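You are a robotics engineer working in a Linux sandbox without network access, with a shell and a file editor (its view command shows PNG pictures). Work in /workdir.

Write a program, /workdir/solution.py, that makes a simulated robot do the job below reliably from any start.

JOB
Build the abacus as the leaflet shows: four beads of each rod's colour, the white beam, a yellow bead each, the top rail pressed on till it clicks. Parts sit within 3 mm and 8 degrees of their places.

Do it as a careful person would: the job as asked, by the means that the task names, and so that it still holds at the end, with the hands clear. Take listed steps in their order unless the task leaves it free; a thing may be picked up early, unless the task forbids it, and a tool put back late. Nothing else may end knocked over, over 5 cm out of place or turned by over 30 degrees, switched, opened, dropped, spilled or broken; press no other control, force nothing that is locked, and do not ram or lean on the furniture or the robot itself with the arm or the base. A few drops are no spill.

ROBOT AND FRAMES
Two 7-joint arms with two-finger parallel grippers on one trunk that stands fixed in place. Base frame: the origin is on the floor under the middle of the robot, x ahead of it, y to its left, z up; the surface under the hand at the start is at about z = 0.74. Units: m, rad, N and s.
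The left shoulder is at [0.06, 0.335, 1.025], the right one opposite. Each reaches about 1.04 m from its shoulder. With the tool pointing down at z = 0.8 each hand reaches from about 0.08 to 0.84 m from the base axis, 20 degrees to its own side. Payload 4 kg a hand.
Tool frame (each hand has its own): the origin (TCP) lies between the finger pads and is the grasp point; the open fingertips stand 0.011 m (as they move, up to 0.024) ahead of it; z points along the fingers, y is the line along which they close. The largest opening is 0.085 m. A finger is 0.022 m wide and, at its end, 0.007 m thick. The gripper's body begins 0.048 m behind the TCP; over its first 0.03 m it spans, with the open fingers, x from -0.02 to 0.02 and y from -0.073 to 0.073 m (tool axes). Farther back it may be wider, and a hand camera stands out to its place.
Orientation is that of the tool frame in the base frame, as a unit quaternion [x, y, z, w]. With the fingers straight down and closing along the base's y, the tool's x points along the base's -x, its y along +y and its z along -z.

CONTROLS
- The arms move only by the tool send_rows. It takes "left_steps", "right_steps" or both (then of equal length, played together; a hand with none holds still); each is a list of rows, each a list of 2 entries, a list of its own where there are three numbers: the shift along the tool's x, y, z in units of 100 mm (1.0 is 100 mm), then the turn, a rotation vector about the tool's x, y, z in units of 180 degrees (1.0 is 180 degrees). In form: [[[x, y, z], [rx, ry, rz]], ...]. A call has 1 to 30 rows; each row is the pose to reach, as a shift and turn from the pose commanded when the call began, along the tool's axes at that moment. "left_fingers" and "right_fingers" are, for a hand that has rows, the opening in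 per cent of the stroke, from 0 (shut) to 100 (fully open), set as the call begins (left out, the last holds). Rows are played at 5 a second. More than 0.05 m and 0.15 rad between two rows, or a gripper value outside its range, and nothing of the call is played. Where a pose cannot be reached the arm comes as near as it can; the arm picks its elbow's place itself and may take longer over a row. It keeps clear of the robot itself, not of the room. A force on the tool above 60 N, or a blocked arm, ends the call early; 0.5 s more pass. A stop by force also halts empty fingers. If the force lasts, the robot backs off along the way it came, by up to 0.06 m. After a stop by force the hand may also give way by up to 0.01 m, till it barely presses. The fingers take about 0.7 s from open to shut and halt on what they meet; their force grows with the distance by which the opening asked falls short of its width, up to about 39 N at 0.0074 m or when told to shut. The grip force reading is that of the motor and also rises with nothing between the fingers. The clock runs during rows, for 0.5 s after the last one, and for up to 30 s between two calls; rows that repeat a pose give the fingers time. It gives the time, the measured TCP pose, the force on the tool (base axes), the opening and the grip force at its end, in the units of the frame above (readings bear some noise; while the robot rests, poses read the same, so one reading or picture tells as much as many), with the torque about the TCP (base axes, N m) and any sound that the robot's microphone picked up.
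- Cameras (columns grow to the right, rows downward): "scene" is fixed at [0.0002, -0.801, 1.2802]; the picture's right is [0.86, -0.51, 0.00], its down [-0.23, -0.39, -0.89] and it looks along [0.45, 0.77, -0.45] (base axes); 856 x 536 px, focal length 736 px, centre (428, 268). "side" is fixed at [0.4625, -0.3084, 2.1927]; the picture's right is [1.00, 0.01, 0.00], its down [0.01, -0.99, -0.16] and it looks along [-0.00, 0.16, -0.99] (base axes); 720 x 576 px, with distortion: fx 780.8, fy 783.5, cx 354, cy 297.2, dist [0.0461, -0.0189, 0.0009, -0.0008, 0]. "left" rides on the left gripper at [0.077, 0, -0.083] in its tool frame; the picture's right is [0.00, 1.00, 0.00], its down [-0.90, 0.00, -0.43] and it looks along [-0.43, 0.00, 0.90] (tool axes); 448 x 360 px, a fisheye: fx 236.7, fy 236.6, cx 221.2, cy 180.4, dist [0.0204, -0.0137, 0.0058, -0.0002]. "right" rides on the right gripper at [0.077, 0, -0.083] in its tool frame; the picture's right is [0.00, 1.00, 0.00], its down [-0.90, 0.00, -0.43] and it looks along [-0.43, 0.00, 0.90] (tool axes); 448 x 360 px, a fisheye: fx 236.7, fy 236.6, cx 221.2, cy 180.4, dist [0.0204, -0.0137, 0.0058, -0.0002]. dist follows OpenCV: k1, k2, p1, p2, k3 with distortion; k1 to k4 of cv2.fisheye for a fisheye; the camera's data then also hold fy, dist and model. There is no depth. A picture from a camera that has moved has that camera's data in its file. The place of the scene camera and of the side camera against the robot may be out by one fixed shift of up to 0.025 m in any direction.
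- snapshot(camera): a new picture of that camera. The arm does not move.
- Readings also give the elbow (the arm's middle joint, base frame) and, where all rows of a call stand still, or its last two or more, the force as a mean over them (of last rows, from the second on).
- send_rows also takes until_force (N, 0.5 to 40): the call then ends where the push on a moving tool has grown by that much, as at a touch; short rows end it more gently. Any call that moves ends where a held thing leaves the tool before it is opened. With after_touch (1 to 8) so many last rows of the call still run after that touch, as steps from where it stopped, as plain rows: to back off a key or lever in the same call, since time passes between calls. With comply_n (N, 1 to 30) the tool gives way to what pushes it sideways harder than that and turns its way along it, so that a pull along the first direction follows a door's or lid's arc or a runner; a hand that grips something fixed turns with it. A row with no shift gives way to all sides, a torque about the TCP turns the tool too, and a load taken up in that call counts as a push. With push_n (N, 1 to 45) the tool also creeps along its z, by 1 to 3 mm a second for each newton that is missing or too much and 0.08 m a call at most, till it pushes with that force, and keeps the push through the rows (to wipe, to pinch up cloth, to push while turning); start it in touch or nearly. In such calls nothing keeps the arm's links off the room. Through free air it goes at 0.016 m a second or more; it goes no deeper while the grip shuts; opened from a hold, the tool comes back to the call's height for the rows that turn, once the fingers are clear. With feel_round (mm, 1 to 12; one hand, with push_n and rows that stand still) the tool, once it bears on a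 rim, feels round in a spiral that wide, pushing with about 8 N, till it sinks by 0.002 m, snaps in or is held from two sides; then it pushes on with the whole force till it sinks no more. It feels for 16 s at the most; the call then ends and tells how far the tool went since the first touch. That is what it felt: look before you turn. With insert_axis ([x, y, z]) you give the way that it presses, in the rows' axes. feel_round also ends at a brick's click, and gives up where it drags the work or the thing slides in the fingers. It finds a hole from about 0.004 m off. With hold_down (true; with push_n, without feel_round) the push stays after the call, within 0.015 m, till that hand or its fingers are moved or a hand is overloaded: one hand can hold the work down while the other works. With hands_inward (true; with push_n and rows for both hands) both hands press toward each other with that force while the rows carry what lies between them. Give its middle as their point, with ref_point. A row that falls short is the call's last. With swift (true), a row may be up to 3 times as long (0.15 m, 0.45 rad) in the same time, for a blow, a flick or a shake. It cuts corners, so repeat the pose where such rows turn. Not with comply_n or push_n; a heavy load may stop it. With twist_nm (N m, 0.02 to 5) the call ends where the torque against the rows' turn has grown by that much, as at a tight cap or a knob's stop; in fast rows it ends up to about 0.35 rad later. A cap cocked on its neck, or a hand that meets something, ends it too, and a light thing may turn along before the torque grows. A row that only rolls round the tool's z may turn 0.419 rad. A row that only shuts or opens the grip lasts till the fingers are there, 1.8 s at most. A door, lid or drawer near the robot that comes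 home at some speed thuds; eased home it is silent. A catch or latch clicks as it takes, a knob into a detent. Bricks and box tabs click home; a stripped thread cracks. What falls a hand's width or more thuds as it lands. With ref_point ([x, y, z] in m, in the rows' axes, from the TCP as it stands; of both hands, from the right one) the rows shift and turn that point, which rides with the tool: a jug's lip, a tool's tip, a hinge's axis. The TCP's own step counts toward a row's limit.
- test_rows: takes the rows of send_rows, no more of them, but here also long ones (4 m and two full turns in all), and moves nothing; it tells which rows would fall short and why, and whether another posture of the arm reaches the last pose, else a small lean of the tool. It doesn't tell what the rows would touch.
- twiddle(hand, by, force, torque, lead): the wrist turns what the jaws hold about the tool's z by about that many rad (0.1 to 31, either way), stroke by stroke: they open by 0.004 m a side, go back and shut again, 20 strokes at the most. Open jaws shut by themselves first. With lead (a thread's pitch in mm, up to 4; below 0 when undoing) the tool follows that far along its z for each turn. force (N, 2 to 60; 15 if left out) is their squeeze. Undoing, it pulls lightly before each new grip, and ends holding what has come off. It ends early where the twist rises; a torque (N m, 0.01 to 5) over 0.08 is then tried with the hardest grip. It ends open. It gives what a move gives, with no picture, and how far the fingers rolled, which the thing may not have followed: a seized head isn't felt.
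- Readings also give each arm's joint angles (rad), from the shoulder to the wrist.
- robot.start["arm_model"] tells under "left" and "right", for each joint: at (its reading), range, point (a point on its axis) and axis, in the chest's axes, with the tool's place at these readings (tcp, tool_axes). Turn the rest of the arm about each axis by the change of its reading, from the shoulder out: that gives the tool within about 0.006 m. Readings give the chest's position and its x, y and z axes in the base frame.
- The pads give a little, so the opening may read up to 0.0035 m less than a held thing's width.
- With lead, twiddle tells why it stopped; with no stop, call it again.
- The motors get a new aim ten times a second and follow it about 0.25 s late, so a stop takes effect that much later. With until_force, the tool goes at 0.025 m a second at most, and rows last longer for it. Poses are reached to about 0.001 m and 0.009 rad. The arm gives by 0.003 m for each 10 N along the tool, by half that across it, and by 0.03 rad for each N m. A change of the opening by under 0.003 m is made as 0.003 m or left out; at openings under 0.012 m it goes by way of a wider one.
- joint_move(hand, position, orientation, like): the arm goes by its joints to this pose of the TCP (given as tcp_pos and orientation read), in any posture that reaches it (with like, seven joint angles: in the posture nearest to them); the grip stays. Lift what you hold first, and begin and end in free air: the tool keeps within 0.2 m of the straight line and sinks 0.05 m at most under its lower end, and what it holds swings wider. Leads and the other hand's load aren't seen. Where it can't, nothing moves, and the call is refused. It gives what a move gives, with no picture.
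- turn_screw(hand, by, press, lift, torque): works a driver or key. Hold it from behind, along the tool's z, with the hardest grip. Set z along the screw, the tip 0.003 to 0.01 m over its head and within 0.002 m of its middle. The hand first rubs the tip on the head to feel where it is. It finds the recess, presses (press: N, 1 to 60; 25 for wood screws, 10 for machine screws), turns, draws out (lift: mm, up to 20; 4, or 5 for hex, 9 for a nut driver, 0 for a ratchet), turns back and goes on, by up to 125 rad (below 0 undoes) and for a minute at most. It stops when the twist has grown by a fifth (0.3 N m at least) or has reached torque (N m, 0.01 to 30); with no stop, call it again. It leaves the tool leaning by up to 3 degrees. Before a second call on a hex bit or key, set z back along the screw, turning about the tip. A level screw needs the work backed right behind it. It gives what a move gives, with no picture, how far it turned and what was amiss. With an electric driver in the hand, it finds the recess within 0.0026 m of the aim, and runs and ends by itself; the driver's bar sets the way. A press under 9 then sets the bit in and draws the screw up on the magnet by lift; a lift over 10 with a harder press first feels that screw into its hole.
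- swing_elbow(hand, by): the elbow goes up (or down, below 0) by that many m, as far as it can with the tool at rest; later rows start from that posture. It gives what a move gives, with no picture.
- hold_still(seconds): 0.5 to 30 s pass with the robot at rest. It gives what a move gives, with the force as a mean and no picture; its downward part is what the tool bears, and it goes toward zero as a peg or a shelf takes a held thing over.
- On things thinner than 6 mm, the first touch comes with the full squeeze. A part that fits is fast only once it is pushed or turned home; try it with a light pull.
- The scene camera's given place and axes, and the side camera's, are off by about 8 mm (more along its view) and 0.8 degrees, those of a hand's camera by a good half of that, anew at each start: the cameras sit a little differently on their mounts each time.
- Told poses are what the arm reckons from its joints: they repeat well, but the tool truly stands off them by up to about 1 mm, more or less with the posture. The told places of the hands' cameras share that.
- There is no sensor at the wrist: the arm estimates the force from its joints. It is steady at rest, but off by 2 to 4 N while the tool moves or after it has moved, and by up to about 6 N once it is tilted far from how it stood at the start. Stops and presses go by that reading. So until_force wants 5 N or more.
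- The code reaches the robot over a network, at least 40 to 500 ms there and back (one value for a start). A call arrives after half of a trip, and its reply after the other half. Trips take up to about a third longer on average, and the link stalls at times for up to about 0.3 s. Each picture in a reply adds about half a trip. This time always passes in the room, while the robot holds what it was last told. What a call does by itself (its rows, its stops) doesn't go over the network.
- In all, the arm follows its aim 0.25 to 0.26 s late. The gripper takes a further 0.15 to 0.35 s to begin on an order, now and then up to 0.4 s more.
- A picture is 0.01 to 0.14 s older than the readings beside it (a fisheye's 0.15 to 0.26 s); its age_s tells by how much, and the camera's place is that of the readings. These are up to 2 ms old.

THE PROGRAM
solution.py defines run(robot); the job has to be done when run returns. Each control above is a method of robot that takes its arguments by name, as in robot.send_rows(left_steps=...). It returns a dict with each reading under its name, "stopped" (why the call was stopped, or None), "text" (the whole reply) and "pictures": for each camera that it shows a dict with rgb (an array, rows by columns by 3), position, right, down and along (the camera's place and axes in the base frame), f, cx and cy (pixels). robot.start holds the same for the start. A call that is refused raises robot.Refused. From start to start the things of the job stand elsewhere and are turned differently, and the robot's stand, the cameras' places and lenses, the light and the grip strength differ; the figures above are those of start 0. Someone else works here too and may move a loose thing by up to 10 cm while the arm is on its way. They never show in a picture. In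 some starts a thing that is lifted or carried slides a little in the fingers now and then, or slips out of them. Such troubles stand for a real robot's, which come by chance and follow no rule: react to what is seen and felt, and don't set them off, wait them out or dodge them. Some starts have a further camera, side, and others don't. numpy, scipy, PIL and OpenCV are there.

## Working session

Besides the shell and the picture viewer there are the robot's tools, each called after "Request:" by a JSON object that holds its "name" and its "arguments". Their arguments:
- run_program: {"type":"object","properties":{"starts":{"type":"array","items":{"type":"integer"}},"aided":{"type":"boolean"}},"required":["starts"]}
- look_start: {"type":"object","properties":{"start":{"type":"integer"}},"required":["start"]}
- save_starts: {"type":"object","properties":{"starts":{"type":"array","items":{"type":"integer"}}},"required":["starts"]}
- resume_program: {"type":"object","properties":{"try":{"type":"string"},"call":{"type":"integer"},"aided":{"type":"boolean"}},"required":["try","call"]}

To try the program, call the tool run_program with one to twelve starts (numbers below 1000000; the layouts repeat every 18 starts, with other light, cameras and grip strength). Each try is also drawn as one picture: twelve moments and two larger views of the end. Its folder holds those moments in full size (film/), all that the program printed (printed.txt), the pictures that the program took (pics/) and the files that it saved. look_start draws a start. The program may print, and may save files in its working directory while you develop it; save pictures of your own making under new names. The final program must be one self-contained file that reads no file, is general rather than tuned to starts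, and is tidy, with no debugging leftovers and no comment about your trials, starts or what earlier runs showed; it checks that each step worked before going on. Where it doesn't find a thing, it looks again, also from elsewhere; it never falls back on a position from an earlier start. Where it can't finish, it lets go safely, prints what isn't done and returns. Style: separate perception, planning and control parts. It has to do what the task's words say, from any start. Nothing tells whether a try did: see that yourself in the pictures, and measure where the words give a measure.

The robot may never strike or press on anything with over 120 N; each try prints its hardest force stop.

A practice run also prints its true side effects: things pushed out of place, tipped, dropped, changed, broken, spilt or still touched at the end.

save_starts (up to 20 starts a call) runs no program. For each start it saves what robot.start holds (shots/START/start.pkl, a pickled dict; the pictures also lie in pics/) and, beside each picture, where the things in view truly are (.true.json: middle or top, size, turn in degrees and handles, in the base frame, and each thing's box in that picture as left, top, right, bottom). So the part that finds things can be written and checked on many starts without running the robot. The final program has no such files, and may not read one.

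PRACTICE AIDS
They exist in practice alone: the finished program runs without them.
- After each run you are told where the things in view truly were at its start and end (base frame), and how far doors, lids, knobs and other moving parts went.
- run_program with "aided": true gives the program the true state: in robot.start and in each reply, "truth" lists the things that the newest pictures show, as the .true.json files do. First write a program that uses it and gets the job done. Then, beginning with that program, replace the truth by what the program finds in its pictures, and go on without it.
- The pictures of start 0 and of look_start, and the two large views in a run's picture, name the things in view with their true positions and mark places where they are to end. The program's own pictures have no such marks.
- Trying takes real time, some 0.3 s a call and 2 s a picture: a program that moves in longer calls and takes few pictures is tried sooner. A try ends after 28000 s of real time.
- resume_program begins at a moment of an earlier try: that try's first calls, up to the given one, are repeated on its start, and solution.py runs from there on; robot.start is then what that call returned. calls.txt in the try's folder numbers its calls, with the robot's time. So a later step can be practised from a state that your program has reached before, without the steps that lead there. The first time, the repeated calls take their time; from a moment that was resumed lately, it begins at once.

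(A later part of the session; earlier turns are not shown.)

```bash
cd /workdir && wc -l src/*.py && cat src/80_control.py
```

```text
  231 src/10_geometry.py
  105 src/20_models.py
  248 src/30_fit.py
  306 src/40_search.py
  173 src/50_scene.py
  118 src/60_arm.py
  325 src/70_plan.py
  501 src/80_control.py
 2007 total


# ============================================================================
# Control
# ============================================================================

class Mishap(Exception):
    """Something did not go as planned."""


class Slip(Mishap):
    """The part has left the fingers."""

    def __init__(self, hand):
        super().__init__(f"it slipped out of the {hand.name} hand")
        self.hand = hand


class Missing(Mishap):
    """A thing is not to be found, or cannot be got at."""


class Hand:
    """One arm with its gripper and its camera. The hold is the pose of the held part in the tool frame."""

    def __init__(self, robot, name):
        self.robot, self.name = robot, name
        self.arm, self.mount = Arm(robot.start, name), Mount()
        self.held, self.hold, self.hold_is_sure = None, None, False
        self.clicks = 0
        self._read(robot.start)

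    def _read(self, reply):
        self.aim = self.pose = frame(reply[f"{self.name}_tcp_pos"],
                                     Rotation.from_quat(reply[f"{self.name}_orientation"]).as_matrix())
        self.angles = np.array(reply[f"{self.name}_joint angles"])
        self.opening = max(0.0, reply[f"{self.name}_width"])
        self.clicks += any(sound in str(reply.get("heard")) for sound in ("snap", "click"))

    def _call(self, control, **arguments):
        try:
            reply = control(**arguments)
        except self.robot.Refused as refusal:
            raise Mishap(f"the {self.name} arm refuses a move ({refusal})") from refusal
        self._read(reply)
        if self.held and self.opening < KINDS[self.held].height / 2:
            self.held = None
            raise Slip(self)
        return reply

    def solids(self):
        load = [solid.moved(self.hold) for solid in KINDS[self.held].solids if not solid.mark] if self.held else []
        return hand_solids(self.opening) + load

    def look(self):
        picture = self.robot.snapshot(camera=self.name)["pictures"][self.name]
        return View(picture, self.mount, self.pose, self.opening)

    def play(self, path, fingers=None, **limits):
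        """Moves through the poses; tells whether the last was reached. The limits are those of send_rows."""
        path = list(path) + [path[-1]]
        if fingers is not None:
            limits[f"{self.name}_fingers"] = float(np.clip(100 * fingers / STROKE, 0, 100))
        while path:
            poses = list(itertools.takewhile(lambda pose: offset(self.aim, pose)[1] < 2.8, path[:30]))
            path = path[len(poses):]
            rows = [[(10 * local[:3, 3]).tolist(), (rotvec(local[:3, :3]) / np.pi).tolist()]
                    for local in inverse(self.aim) @ np.array(poses)]
            stopped = self._call(self.robot.send_rows, **{f"{self.name}_steps": rows}, **limits)["stopped"]
            if stopped and "as much as was asked" not in stopped:
                raise Mishap(stopped)
            distance, angle = offset(self.pose, poses[-1])
            if stopped or distance > 3.5 * MM or angle > 2 * DEG:
                return False
            halfway = turn(rotvec(self.pose[:3, :3] @ poses[-1][:3, :3].T) / 2) @ poses[-1][:3, :3]
            self.aim = frame((self.pose[:3, 3] + poses[-1][:3, 3]) / 2, halfway)
        return True

    def move(self, goal, step=ROW_LENGTH, **options):
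        return self.play(glide(self.aim, goal, step=step), **options)

    def set_fingers(self, opening):
        self.play([self.aim], opening)

    def let_go(self):
        self.held = None
        self.set_fingers(self.opening + Planner.RELEASE_SLACK)

    def lift_elbow(self):
        self._call(self.robot.swing_elbow, hand=self.name, by=0.25)

    def unwind(self):
        """Brings the arm from any posture into an easy one, with the hand parked."""
        parked = self.arm.parked
        if self.pose[2, 3] < parked[2, 3] - 0.04:
            self.move(self.arm.drawn_in(shifted(self.aim, UP * (parked[2, 3] - self.aim[2, 3]))))
        self.lift_elbow()
        self._call(self.robot.joint_move, hand=self.name, position=parked[:3, 3].tolist(), like=Arm.EASY_POSTURE,
                   orientation=Rotation.from_matrix(parked[:3, :3]).as_quat().tolist())


class Builder:
    """Does the steps of the leaflet, checks each and makes good what goes wrong."""

    TRIES = 20
    # Viewpoints of the left hand as x, y, z, yaw and pitch; the right hand's are their mirror images.
    SURVEY = ((0.42, 0.33, 1.0, 180, 0), (0.6, 0.33, 0.98, 180, 22), (0.58, 0.24, 0.98, 100, 0),
              (0.45, 0.08, 1.0, 140, 0), (0.58, 0.1, 0.98, 160, 25), (0.5, 0.22, 0.98, 255, 0))
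    SECOND_SURVEY = ((0.33, 0.1, 0.97, 120, 0), (0.35, 0.38, 0.97, 100, 15), (0.6, 0.38, 0.97, 110, 15),
                     (0.66, 0.4, 0.97, 185, 30), (0.66, 0.2, 0.97, 200, 30), (0.6, 0.0, 0.97, 130, 25),
                     (0.5, 0.05, 0.97, 230, 0))
    NUDGES = (0, 0), (0, 0), (1.3, 0), (-1.3, 0), (0, 1.3), (0, -1.3)

    def __init__(self, robot):
        self.robot = robot
        self.hands = [Hand(robot, "left"), Hand(robot, "right")]
        self.scene = Scene()
        self.planner = Planner(self.scene, self.hands)
        self.steps = leaflet_steps(ROD_COLOURS)
        self.hand, self.misses = self.hands[0], 0

    # Getting about

    def travel(self, hand, goal, fingers=None):
        for other in self.hands:
            if other is not hand:
                self.park(other)
        self.go(hand, goal, fingers)

    def go(self, hand, goal, fingers=None):
        for remedy in (hand.lift_elbow, hand.unwind, None):
            for _ in range(2):
                path = self.planner.route(hand, goal)
                if path and hand.play(path, fingers):
                    return
                if not path:
                    break
            if remedy:
                hand.move(self.planner.raised(hand, hand.aim))
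                remedy()
        raise Mishap(f"the {hand.name} hand finds no way to {goal[:3, 3].round(2)}")

    def park(self, hand):
        if max(offset(hand.pose, hand.arm.parked)) > 0.03:
            self.go(hand, hand.arm.parked)
            if abs(hand.angles[2]) > 0.5:
                hand.unwind()

    # Looking

    def tour(self, hand, poses):
        views = []
        for pose in (self.planner.raised(hand, pose) for pose in poses):
            try:
                if np.isfinite(hand.arm.strain(pose)):
                    self.travel(hand, pose)
                    if not hand.held and hand.opening < STROKE - 0.01:
                        hand.set_fingers(STROKE)
                    views.append(hand.look())
            except Mishap as mishap:
                print(f"A viewpoint is left out: {mishap}.")
        return views

    def views_round(self, hand, place, radius=0.07):
        """Pictures of a place from four sides."""
        place = place * [1, 1, 0] + UP * TRAVEL_Z
        bearing = hand.arm.bearing(pointing_down(place, 0))
        return self.tour(hand, [pointing_down(place, bearing + yaw * hand.arm.side * DEG) @ frame(X * out)
                                for yaw, out in ((180, -0.15), (270, radius), (180, radius), (90, radius))])

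    def survey(self, viewpoints, hands=None):
        return [view for hand in hands or self.hands for view in self.tour(hand, [
            pointing_down((x, y * hand.arm.side, z), yaw * hand.arm.side * DEG, Y * pitch * DEG)
            for x, y, z, yaw, pitch in viewpoints])]

    def get_to_know(self):
        """Finds the base, calibrates the cameras on it and finds all else."""
        for hand in self.hands:
            hand.unwind()
        views = []
        for viewpoints in (self.SURVEY, self.SECOND_SURVEY):
            views += self.survey(viewpoints)
            if self.scene.base or self.scene.place_base(views):
                self.scene.place_room(views)
            if self.scene.leaflet:
                break
        if self.scene.base is None:
            raise Missing("the base is nowhere to be seen")
        for hand in reversed(self.hands):
            views += self.views_round(hand, self.scene.base.place, 0.0)
        self.scene.calibrate(views)
        self.scene.place_room(views)
        self.scene.take_stock(views)

    def find_base_again(self, hand):
        """Looks for a base that is not where it was."""
        print("The base does not show where it was: looking for it.")
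        views = self.views_round(hand, self.scene.base.place)
        if not (self.scene.place_base(views) or self.scene.place_base(views + self.survey(self.SURVEY, [hand]))):
            raise Missing("the base is nowhere to be seen")

    def measure_hold(self, hand, views):
        """Measures how the part is held, in the hand's own view and in any others; gives the part."""
        held = part(hand.held, hand.pose @ hand.hold)
        if is_bead(held.name):
            held.solids = held.bulk + BEAD_RINGS
        screens = [view.hand for view in views] if len(views) > 1 else []
        hand.hold_is_sure = find_in_hand(held, views, self.scene.standing + screens) > 0.5
        if hand.hold_is_sure:
            hand.hold = squared_hold(hand.held, inverse(hand.pose) @ held.pose)
        return held

    def look(self, hand, screens=()):
        """Takes a picture, and measures in it how the part is held and where the base stands.

        Gives the view, or None if the hand had to go and look for the base, and the held part as a list.
        """
        view, held = hand.look(), []
        if hand.held:
            held = [self.measure_hold(hand, [view])]
        if self.scene.check_base(view, held + list(screens)) is False:
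            self.find_base_again(hand)
            return None, held
        return view, held

    def look_round(self, hand, place):
        """Finds the parts round a place anew."""
        views = self.views_round(hand, place)
        if views:
            self.scene.search(views, place, 0.15)

    def choose_grip(self, step, favourite=None):
        """The best grip on any part that the step can use; looks for such parts anew where there is none."""
        if favourite and favourite.body in self.scene.loose:
            grip = self.planner.grip(favourite.hand, favourite.body, step)
            if grip:
                return grip
        views = []
        for viewpoints in ((), self.SURVEY, self.SECOND_SURVEY):
            if viewpoints:
                print(f"{step.title}: none that a hand can grip is known, looking again.")
                for hand in self.hands:
                    views += self.survey(viewpoints, [hand]) + self.views_round(hand, self.scene.base.place)
                self.scene.place_base(views)
                self.scene.take_stock(views)
            grips = [self.planner.grip(hand, body, step) for body in self.scene.parts(step.name) for hand in self.hands]
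            if any(grips):
                return min(filter(None, grips), key=lambda grip: grip.cost)
            drags = [self.planner.dragging(hand, body)
                     for body in self.scene.parts(step.name) for hand in self.hands if is_bead(step.name)]
            if any(drags):
                self.drag(min(filter(None, drags), key=lambda drag: drag.cost))
                raise Mishap("it lay where no hand could grip it")
        raise Missing("none is found that a hand can grip")

    # Handling

    def drag(self, plan):
        """Sets the shut fingertips on a bead, draws it along and looks where it has got to."""
        hand, start = plan.hand, shifted(plan.tool, UP * 6 * MM)
        self.travel(hand, backed(start, APPROACH), 0.0)
        if hand.move(start, step=5 * MM, until_force=9):
            if not hand.move(shifted(plan.tool, -UP * 6 * MM), step=1.5 * MM, until_force=6):
                pressed = shifted(hand.aim, -UP * MM)
                hand.play([pressed] + glide(pressed, shifted(pressed, plan.shift), step=5 * MM), until_force=20)
        hand.play([shifted(hand.aim, UP * 6 * MM)])
        hand.move(backed(hand.aim, APPROACH / 2))
        self.look_round(hand, plan.body.place + plan.shift / 2)

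    def home_in(self, step):
        """Brings a hand before a part, looking at it from high up and from close by; gives the grip."""
        grip, views = None, []
        for _ in range(10):
            grip = self.choose_grip(step, grip)
            hand = grip.hand
            before = hand.arm.drawn_in(backed(grip.tool, APPROACH))
            distance, angle = offset(hand.pose, before)
            if views and distance < 0.01 and angle < 10 * DEG:
                return grip
            if not views or flat_distance(hand.pose[:3, 3], before[:3, 3]) > 0.09:
                before, views = self.planner.raised(hand, before), []
            self.travel(hand, before, grip.opening)
            view, _ = self.look(hand)
            views = views[-1:] + [view] if view else []
            if views:
                self.scene.review(views, grip.body.place, 0.1)
        raise Mishap("it does not stay put")

    def grasp(self, grip):
        """Brings the fingers round the part and shuts them; goes back with open fingers if that fails."""
        hand, body, before = grip.hand, grip.body, grip.hand.aim
        near = backed(grip.tool, APPROACH / 2)
        try:
            hand.play(glide(before, near) + glide(near, grip.tool, step=5 * MM), grip.opening, until_force=9)
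            if offset(hand.pose, grip.tool)[0] > 2.5 * MM:
                raise Mishap("the fingers met something on their way to it")
            if not self.scene.still_there(body, hand.look()):
                raise Mishap("it does not show between the fingers")
            hand.set_fingers(0.0)
            excess = hand.opening - grip.width
            if not -4 * MM < excess < 7 * MM:
                hand.set_fingers(grip.opening)
                raise Mishap("the fingers did not close on it as they should")
        except Mishap:
            hand.move(before)
            raise
        hold = squared_hold(body.name, inverse(hand.pose) @ body.pose)
        hand.held, hand.hold = body.name, hold if is_bead(body.name) or excess > 1.2 * MM else flat_hold(hold)
        hand.hold[1, 3] = 0.0

    def pick(self, step):
        """Picks up a part for the step; gives the hand that holds it."""
        for hand in self.hands:
            if abs(hand.angles[2]) > 0.9:
                self.park(hand)
        grip = self.home_in(step)
        hand = grip.hand
        try:
            self.grasp(grip)
        except Mishap:
            self.planner.failed_grips.append(grip.tool)
            self.look_round(hand, grip.body.place)
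            raise
        self.scene.loose.remove(grip.body)
        hand.move(hand.arm.drawn_in(shifted(hand.aim, UP * APPROACH)), step=0.015)
        return hand

    def put_down(self, hand, step):
        """Lays the held part on a free spot of the table."""
        for seen in (False, False, False, True):
            tool = self.planner.resting(hand, step)
            if tool is None:
                raise Mishap("there is no free spot to lay it on")
            above = shifted(tool, UP * APPROACH)
            if seen or flat_distance(hand.pose[:3, 3], tool[:3, 3]) < 0.03:
                break
            self.travel(hand, self.planner.raised(hand, above))
            view, held = self.look(hand)
            if view:
                self.scene.review([view], tool[:3, 3], 0.12, held)
        self.travel(hand, shifted(tool, UP * 0.025))
        hand.move(tool, step=2 * MM, until_force=6)
        body = upside_up(part(step.name, hand.pose @ hand.hold))
        hand.let_go()
        hand.move(above)
        body.pose = lying_pose(body, self.scene.boards)
        self.scene.loose.append(body)

    def hand_over(self, giver):
        """Lets the other hand take a bar that is not held by its top."""
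        taker = next(hand for hand in self.hands if hand is not giver)
        self.park(taker)
        plan = self.planner.handover(giver, taker)
        if plan is None:
            raise Mishap("the hands find no way to turn it over")
        self.go(giver, plan.offer)
        views, opening = [giver.look()], plan.width + 0.018
        side = side_facing(giver.held, giver.hold, -UP)
        taker.set_fingers(opening)
        self.go(taker, backed(self.measure_hold(giver, views).pose @ plan.taking, APPROACH))
        bar = self.measure_hold(giver, views + [taker.look()])
        if side_facing(giver.held, giver.hold, -UP) == side:
            self.grasp(Grip(plan.cost, taker, bar, bar.pose @ plan.taking, plan.width, opening))
            giver.let_go()
            giver.move(backed(giver.aim, APPROACH))

    def line_up(self, hand, step):
        """Carries the part to the rods and measures both there; gives the plan for the rest, or None."""
        measured, plan = False, None
        for _ in range(6):
            plan = self.planner.threading(hand, hand.hold, step, plan)
            if plan is None:
                return None
            goal = self.planner.lookout(hand, step, plan.tool)
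            distance, angle = offset(hand.pose, goal)
            if measured and distance < 0.012 and angle < 6 * DEG:
                return plan if hand.hold_is_sure else None
            self.travel(hand, goal)
            measured = self.look(hand)[0] is not None
        raise Mishap("it does not stay lined up")

    def thread(self, hand, step, plan):
        """Lowers the held part over the rods as far as the hand can go, and lets go of it."""
        tool = shifted(plan.tool, self.scene.base.pose[:3, :2] @ self.NUDGES[self.misses % len(self.NUDGES)] * MM)
        tips = ROD_TOP + KINDS[step.name].height / 2 - step.seat[2, 3]
        entry, inside, end = (shifted(tool, UP * max(lift, plan.lift)) for lift in (tips + 6 * MM, tips - 8 * MM, 0))
        over = self.planner.raised(hand, tool)
        if offset(hand.pose, over)[0] > 0.02:
            self.travel(hand, over)
        path = glide(hand.aim, entry) + [entry] + glide(entry, inside, step=2 * MM) + glide(inside, end, step=5 * MM)
        if not hand.play(path, until_force=7):
            if hand.pose[2, 3] > tool[2, 3] + tips - 4 * MM:
                self.misses += 1
                hand.move(over)
                raise Mishap("it met the tip of a rod")
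            hand.move(shifted(hand.aim, UP * (end[2, 3] - hand.aim[2, 3])), step=2 * MM, until_force=10)
        hand.let_go()
        hand.move(self.planner.raised(hand, hand.aim))

    def press_home(self, hand):
        """Presses on the rail's middle with shut fingers, harder each time, till it has clicked."""
        tool = self.planner.pressing(hand, apply(self.scene.base.pose, UP * RAIL_TOP))
        if tool is None:
            raise Mishap("it is out of reach")
        self.travel(hand, hand.arm.drawn_in(shifted(tool, UP * 0.03)), 0.0)
        touched = not hand.move(shifted(tool, -UP * 0.006), step=2 * MM, until_force=6)
        if touched and hand.pose[2, 3] < tool[2, 3] + 6 * MM:
            for force in (15, 30, 45):
                hand.play([hand.aim] * 8, push_n=force, insert_axis=(-hand.pose[2, :3]).tolist())
                if hand.clicks:
                    break
        hand.move(shifted(hand.aim, UP * 0.05))

    def is_seated(self, hand, step):
        """Looks at the step's seat, from a second side too if the first does not show the part in it."""
        for pose in self.planner.inspections(hand, step.seat):
            self.travel(hand, pose)
            view, _ = self.look(hand, [self.scene.seated(step)])
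            if view and self.scene.shows_seated(step, view):
                return True
        return False

    def deliver(self, step):
        """Takes a part to the step's rods, or a step nearer to a grip that allows it; tells whether it may be there."""
        hand = self.hand = next((hand for hand in self.hands if hand.held), None) or self.pick(step)
        plan = self.line_up(hand, step)
        if plan:
            hand.clicks = 0
            self.thread(hand, step, plan)
        elif side_facing(step.name, hand.hold, -UP):
            self.hand_over(hand)
        else:
            self.put_down(hand, step)
        return bool(plan)

    def finish(self, step):
        """Makes sure that a delivered part is in its seat; where it is not, looks for it. Tells whether it is."""
        hand = self.hand
        for _ in range(3):
            if step.name == "rail":
                self.press_home(hand)
            if not self.is_seated(hand, step):
                print(f"{step.title}: it does not show in its seat.")
                self.look_round(hand, self.scene.seated(step).place)
                return False
            if step.name != "rail" or hand.clicks:
                return True
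        raise Missing("it does not click")

    def do_step(self, step):
        """Brings one part to its seat; tells whether it is there."""
        self.misses, delivered, fell_at = 0, False, None
        for _ in range(self.TRIES):
            try:
                if fell_at is not None and not delivered:
                    self.look_round(self.hand, fell_at)
                fell_at = None
                if delivered or self.deliver(step):
                    delivered = True
                    if self.finish(step):
                        return True
                    delivered = False
            except Slip as slip:
                print(f"{step.title}: {slip}.")
                self.hand, fell_at = slip.hand, slip.hand.pose[:3, 3]
                delivered = flat_distance(fell_at, self.scene.seated(step).place) < 0.03
            except Missing:
                if is_bead(step.name) and self.is_seated(self.hand, step):
                    return True
                raise
            except Mishap as mishap:
                print(f"{step.title}: {mishap}.")
        return False

    def build(self):
        """Does the steps in their order, as far as it can."""
        self.get_to_know()
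        self.steps = leaflet_steps(self.scene.dots)
        while self.steps and self.do_step(self.steps[0]):
            self.scene.build_in(self.steps.pop(0))

    def clear_hands(self):
        """Lays down what is still held and parks the hands."""
        for hand in sorted(self.hands, key=lambda hand: not hand.held):
            try:
                if hand.held:
                    self.put_down(hand, self.steps[0])
                self.park(hand)
            except Mishap as mishap:
                print(f"The {hand.name} hand stays where it is: {mishap}.")


def run(robot):
    builder = Builder(robot)
    try:
        builder.build()
    except Mishap as mishap:
        print(f"Giving up: {mishap}.")
    builder.clear_hands()
    undone = [step.title for step in builder.steps]
    print("Not done: " + ", ".join(undone) + "." if undone else "The abacus is built.")
```

```bash
cd /workdir && cat src/10_geometry.py src/20_models.py
```

```text
"""Builds the school abacus with two arms and their hand cameras.

Geometry    frames, convex solids and the models of the parts
Perception  finds the parts by colour and fits their outlines to the pictures
Planning    arm kinematics, clearances, grips and paths
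Control     moves, grips and the steps of the leaflet, each with its check
"""
import functools
import itertools
from collections import Counter, namedtuple

import cv2
import numpy as np
from scipy import ndimage
from scipy.optimize import linprog
from scipy.spatial import ConvexHull
from scipy.spatial.transform import Rotation

# ============================================================================
# Geometry
# ============================================================================

MM = 0.001
DEG = np.pi / 180
X, Y, UP = np.eye(3)


def unit(v):
    v = np.asarray(v, float)
    return v / np.maximum(np.linalg.norm(v, axis=-1, keepdims=True), 1e-12)


def turn(rotvec):
    """The rotation matrix of a rotation vector."""
    return cv2.Rodrigues(np.asarray(rotvec, float).reshape(3, 1))[0]


def rotvec(matrix):
    return Rotation.from_matrix(matrix).as_rotvec()


def turn_between(a, b):
    """The smallest rotation that takes direction a to direction b."""
    a, b = unit(a), unit(b)
    axis = np.cross(a, b)
    return turn(unit(axis) * np.arctan2(np.linalg.norm(axis), a @ b))


def angle_between(a, b):
    return float(np.arccos(np.clip(unit(a) @ unit(b), -1, 1)))


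def frame(place=(0, 0, 0), axes=None):
    """A pose as a 4 x 4 matrix."""
    pose = np.eye(4)
    pose[:3, 3] = place
    if axes is not None:
        pose[:3, :3] = axes
    return pose


def upright(place, yaw=0.0):
    return frame(place, turn(UP * yaw))


def inverse(pose):
    return frame(-pose[:3, :3].T @ pose[:3, 3], pose[:3, :3].T)


def shifted(pose, shift):
    return frame(pose[:3, 3] + shift, pose[:3, :3])


def spun(pose, angle):
    """The pose turned about its own z."""
    return pose @ upright((0, 0, 0), angle)


def apply(pose, points):
    return np.asarray(points, float) @ pose[:3, :3].T + pose[:3, 3]


def yaw_of(pose):
    return float(np.arctan2(pose[1, 0], pose[0, 0]))


def tilt_of(pose):
    return angle_between(pose[:3, 2], UP)


def wrap(angle):
    return (angle + np.pi) % (2 * np.pi) - np.pi


def flat_distance(a, b):
    return float(np.hypot(a[0] - b[0], a[1] - b[1]))


def offset(a, b):
    """The distance and the angle between two poses."""
    return float(np.linalg.norm(a[:3, 3] - b[:3, 3])), float(np.linalg.norm(rotvec(a[:3, :3].T @ b[:3, :3])))


def ramp(value, zero, one):
    return np.clip((value - zero) / (one - zero), 0, 1)


class Solid:
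    """A convex solid of one paint. A mark is a flat patch on another solid."""

    def __init__(self, corners, paint=None, mark=False):
        self.corners = np.asarray(corners, float)
        self.paint, self.mark = paint, mark
        hull = ConvexHull(self.corners)
        self.planes, face = np.unique(hull.equations.round(7), axis=0, return_inverse=True)
        face = face.ravel()
        edges = [(face[i], face[j], *np.delete(hull.simplices[i], k))
                 for i, row in enumerate(hull.neighbors) for k, j in enumerate(row)
                 if face[i] < face[j]]
        self.edges = np.array(edges)
        self.low, self.high = self.corners.min(0), self.corners.max(0)
        self.middle = (self.low + self.high) / 2
        self.radius = np.linalg.norm(self.corners - self.middle, axis=1).max()

    def outline(self, eye, spacing):
        """Points on the outline seen from eye, its direction there and the length each stands for.

        The spacing is an angle at the eye.
        """
        facing = self.planes[:, :3] @ eye + self.planes[:, 3] > 0
        rim = self.edges[facing[self.edges[:, 0]] != facing[self.edges[:, 1]]]
        a, b = self.corners[rim[:, 2]], self.corners[rim[:, 3]]
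        span = np.linalg.norm(unit(a - eye) - unit(b - eye), axis=1) / spacing
        count = np.maximum(1, span.round().astype(int))
        edge = np.repeat(np.arange(len(rim)), count)
        part = (np.arange(len(edge)) - (np.cumsum(count) - count)[edge] + 0.5) / count[edge]
        return a[edge] + (b - a)[edge] * part[:, None], unit(b - a)[edge], (span / count)[edge]

    def moved(self, pose):
        return Solid(apply(pose, self.corners), self.paint, self.mark)

    def entry(self, eye, points, grow=0.0):
        """Where the rays from eye (0) through points (1) enter this solid; infinite where they miss it."""
        ways = points - eye
        near = np.linalg.norm(np.cross(unit(ways), self.middle - eye), axis=1) < self.radius + 2 * abs(grow)
        entry = np.full(len(points), np.inf)
        rate = ways[near] @ self.planes[:, :3].T
        rate[np.abs(rate) < 1e-12] = 1e-12
        reach = (grow - self.planes[:, :3] @ eye - self.planes[:, 3]) / rate
        enter = np.where(rate < 0, reach, 0).max(1, initial=0)
        leave = np.where(rate > 0, reach, np.inf).min(1, initial=np.inf)
        entry[near] = np.where(enter < leave, enter, np.inf)
        return entry

    def distance(self, points):
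        """The distance of points from the box round this solid."""
        return np.linalg.norm(np.maximum(np.maximum(self.low - points, points - self.high), 0), axis=-1)

    def gaps(self, poses, other):
        """A lower bound of the distance from another solid, for each of this one's poses in the other's frame."""
        axes, places = poses[:, :3, :3], poses[:, :3, 3:]
        mine = axes @ self.corners.T + places
        theirs = axes.transpose(0, 2, 1) @ (other.corners.T - places)
        return np.maximum(((other.planes[:, :3] @ mine).min(2) + other.planes[:, 3]).max(1),
                          ((self.planes[:, :3] @ theirs).min(2) + self.planes[:, 3]).max(1))


class Body:
    """A rigid thing: its solids, the solids that it carries, its pose and how far that is trusted before a fit."""

    def __init__(self, name, solids, pose, cargo=()):
        self.name, self.solids, self.cargo = name, solids, list(cargo)
        self.expect(0.02, 0.02, 0.5, 0.5, pose)

    @property
    def place(self):
        return self.pose[:3, 3]

    @property
    def bulk(self):
        return [solid for solid in self.solids if not solid.mark] + self.cargo

    def expect_along(self, axes, shifts, turns, pose=None):
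        """Sets the pose that a fit starts from, and by how much it may be out along and about the given axes."""
        self.prior = self.pose = self.pose if pose is None else pose
        self.axes, self.spread = axes, np.r_[shifts, turns]
        return self

    def expect(self, across, height, tilt, yaw, pose=None):
        return self.expect_along(np.eye(3), (across, across, height), (tilt, tilt, yaw), pose)

    def hides(self, eye, points, grow=0.0):
        back = inverse(self.pose)
        eye, points = apply(back, eye), apply(back, points)
        return np.any([solid.entry(eye, points, grow) < 1 for solid in self.bulk], axis=0)


def lowest(solids, pose):
    """The height of the lowest corner of solids at that pose."""
    return min(apply(pose, solid.corners)[:, 2].min() for solid in solids)


def clearance(solids, poses, bodies, enough=0.02):
    """How far the solids keep from the bodies at each of the poses; more than enough is not told apart."""
    poses = np.asarray(poses)
    least = np.full(len(poses), enough)
    for body in bodies:
        local = inverse(body.pose) @ poses
        for solid in solids:
            middles = local[:, :3, :3] @ solid.middle + local[:, :3, 3]
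            for other in body.bulk:
                near = other.distance(middles) - solid.radius < least
                if near.any():
                    least[near] = np.minimum(least[near], solid.gaps(local[near], other))
    return least


def box(low, high, paint=None, mark=False):
    return Solid(np.array(list(itertools.product(*zip(low, high)))) * MM, paint, mark)


def lathe(x, y, profile, paint=None, sides=32, mark=False):
    """A solid of revolution about the upright through (x, y); the profile lists (radius, z) in mm."""
    angles = np.arange(sides) * 2 * np.pi / sides
    fill = 2 / (1 + np.cos(np.pi / sides))
    return Solid(np.array([(x + r * fill * np.cos(a), y + r * fill * np.sin(a), z)
                           for r, z in profile for a in angles]) * MM, paint, mark)


def spot(x, y, z, radius, paint):
    return lathe(x, y, [(radius, z - 0.01), (radius, z + 0.01)], paint, mark=True)


# The robot's hand, in its tool frame. Solids are given in mm.

STROKE = 0.085
FINGERS_DOWN = np.diag([-1.0, 1.0, -1.0])
PALM = box((-20, -35, -90), (20, 35, -60))
HAND_BACK = [box((-20, -35, -78), (20, 35, -48)), lathe(0, 0, [(41, -140), (41, -95), (36, -78)], sides=12),
             lathe(0, 0, [(47, -360), (47, -140)], sides=12), box((35, -18, -122), (107, 18, -75)),
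             box((30, -47, -182), (93, 47, -146)), box((-63, -22, -128), (-35, 22, -87))]


def fingertip(opening):
    """How far the fingertips stand ahead of the tool's origin at that opening."""
    return np.sqrt(0.0575 ** 2 - (opening / 2 - 0.0066) ** 2) - 0.033


@functools.lru_cache(maxsize=64)
def finger_solids(opening):
    half, tip = opening / 2 / MM, fingertip(opening) / MM
    pad = (11, half, tip), (11, half + 7, tip), (11, half, tip - 38), (11, half + 14, tip - 38)
    links = ((20, half + 1, tip - 39), (20, half + 13, tip - 39), (14, half + 31, tip - 46),
             (20, 6, -76), (15, 70, -72), (15, 70, -90))
    return [Solid(np.array([(face * x, side * y, z) for x, y, z in profile for face in (-1, 1)]) * MM)
            for profile in (pad, links) for side in (-1, 1)]


def hand_solids(opening):
    return finger_solids(round(opening, 4)) + HAND_BACK


# The room and the kit. A loose part's origin is its middle; that of the other things is on the table.

TABLE_Z = 0.74
TABLE_AREA = (0.16, 1.08), (-0.7, 0.7)
TABLE = [box((0, -1500, -100), (1500, 1500, 0))]
WALL = [box((-500, 0, 0), (1500, 100, 2500))]
BOARD_THICKNESS = 8 * MM
BOARD = [box((-150, -125, 2), (150, 125, 8), "board")]
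LEAFLET_LEAN = 31 * DEG
LEAFLET = [box((0, -210, 0), (2, 210, 297), "white"),
           Solid(np.array([(x, y, z) for x, z in ((3, 3), (3, 280), (140, 85)) for y in (-127, 127)]) * MM)]
LEAFLET_FOOT = [box((0, -210, 0), (190, 210, 4))]

PLATE_TOP, POST_TOP, ROD_TOP, RAIL_TOP = 25.5 * MM, 114 * MM, 167 * MM, 175 * MM
RODS, DOWELS, DOT_SIDE = (-45, 0, 45), (-88, 88), -29
ROD_COLOURS = ("red", "blue", "green")
BEAD_COLOURS = ROD_COLOURS + ("yellow",)
BEADS_PER_ROD = 4
BAR_LENGTH = 202 * MM

Kind = namedtuple("Kind", "solids width height")
KINDS = {colour: Kind([lathe(0, 0, [(9, -9), (18, -4), (18, 4), (9, 9)], colour), spot(0, 0, 4, 18, "edge"),
                       spot(0, 0, 7.4, 3.5, "hole"), spot(0, 0, -7.4, 3.5, "hole")], 36 * MM, 18 * MM)
         for colour in BEAD_COLOURS}
BEAD_RINGS = [spot(0, 0, z, radius, "edge") for radius, z in ((18, 4), (9, 9), (4.9, 9), (3.5, 7.4))]
KINDS["beam"] = Kind([box((-101, -13, -6), (101, 13, 5.9)), box((-101, -13, 5.9), (101, 13, 6), "white")]
                     + [spot(x, 0, 6, 3.5 if x in RODS else 5.5, "hole") for x in RODS + DOWELS], 26 * MM, 12 * MM)
KINDS["rail"] = Kind([box((-100.8, -12.8, -8.8), (100.8, 12.8, 8.8), "wood")]
                     + [box((-100.8, -12.8, z), (100.8, 12.8, z + 0.02), "edge", mark=True) for z in (8.8, -8.82)],
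                     26 * MM, 18 * MM)
SIDES = [frame(axes=turn(X * quarters * np.pi / 2)) for quarters in range(4)]


def part(name, pose):
    return Body(name, KINDS[name].solids, pose)


def is_bead(name):
    return name in BEAD_COLOURS


def side_facing(name, pose, direction=UP):
    """Which of a bar's four SIDES, counted from its top, faces that way; a bead is taken to have a top only."""
    return 0 if is_bead(name) else int(np.argmax([(pose @ side)[:3, 2] @ direction for side in SIDES]))


def section(name, side):
    """A part's width and height with that side up."""
    kind = KINDS[name]
    return (kind.height, kind.width) if side % 2 else (kind.width, kind.height)


def base_solids(dots=()):
    solids = [box((-104.8, -39.8, 3), (104.8, 39.8, 25), "wood")]
    for x in DOWELS:
        solids += [box((x - 10.7, -12.7, 25), (x + 10.7, 12.7, 113.8), "wood"),
                   lathe(x, 0, [(5, 113.8), (5, 166), (3.5, 168)], "wood", 20)]
    solids += [lathe(x, 0, [(3, 25), (3, 164.5), (2, 166.5)], "edge", 16) for x in RODS]
    return solids + [spot(x, DOT_SIDE, 25, 6.7, colour) for x, colour in zip(RODS, dots)]


Step = namedtuple("Step", "name seat title")


def leaflet_steps(dots):
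    """The parts in the leaflet's order, each with its seat in the base's frame."""
    bead, beam, rail = (KINDS[name].height for name in ("yellow", "beam", "rail"))
    rods = {colour: RODS[dots.index(colour)] * MM for colour in ROD_COLOURS}
    steps = [Step(colour, frame((x, 0, PLATE_TOP + (level + 0.5) * bead)), f"{colour} bead {level + 1}")
             for colour, x in rods.items() for level in range(BEADS_PER_ROD)]
    steps.append(Step("beam", frame((0, 0, POST_TOP + beam / 2)), "white beam"))
    steps += [Step("yellow", frame((x, 0, POST_TOP + beam + bead / 2)), f"yellow bead on the {colour} rod")
              for colour, x in rods.items()]
    return steps + [Step("rail", frame((0, 0, RAIL_TOP - rail / 2)), "top rail")]
```

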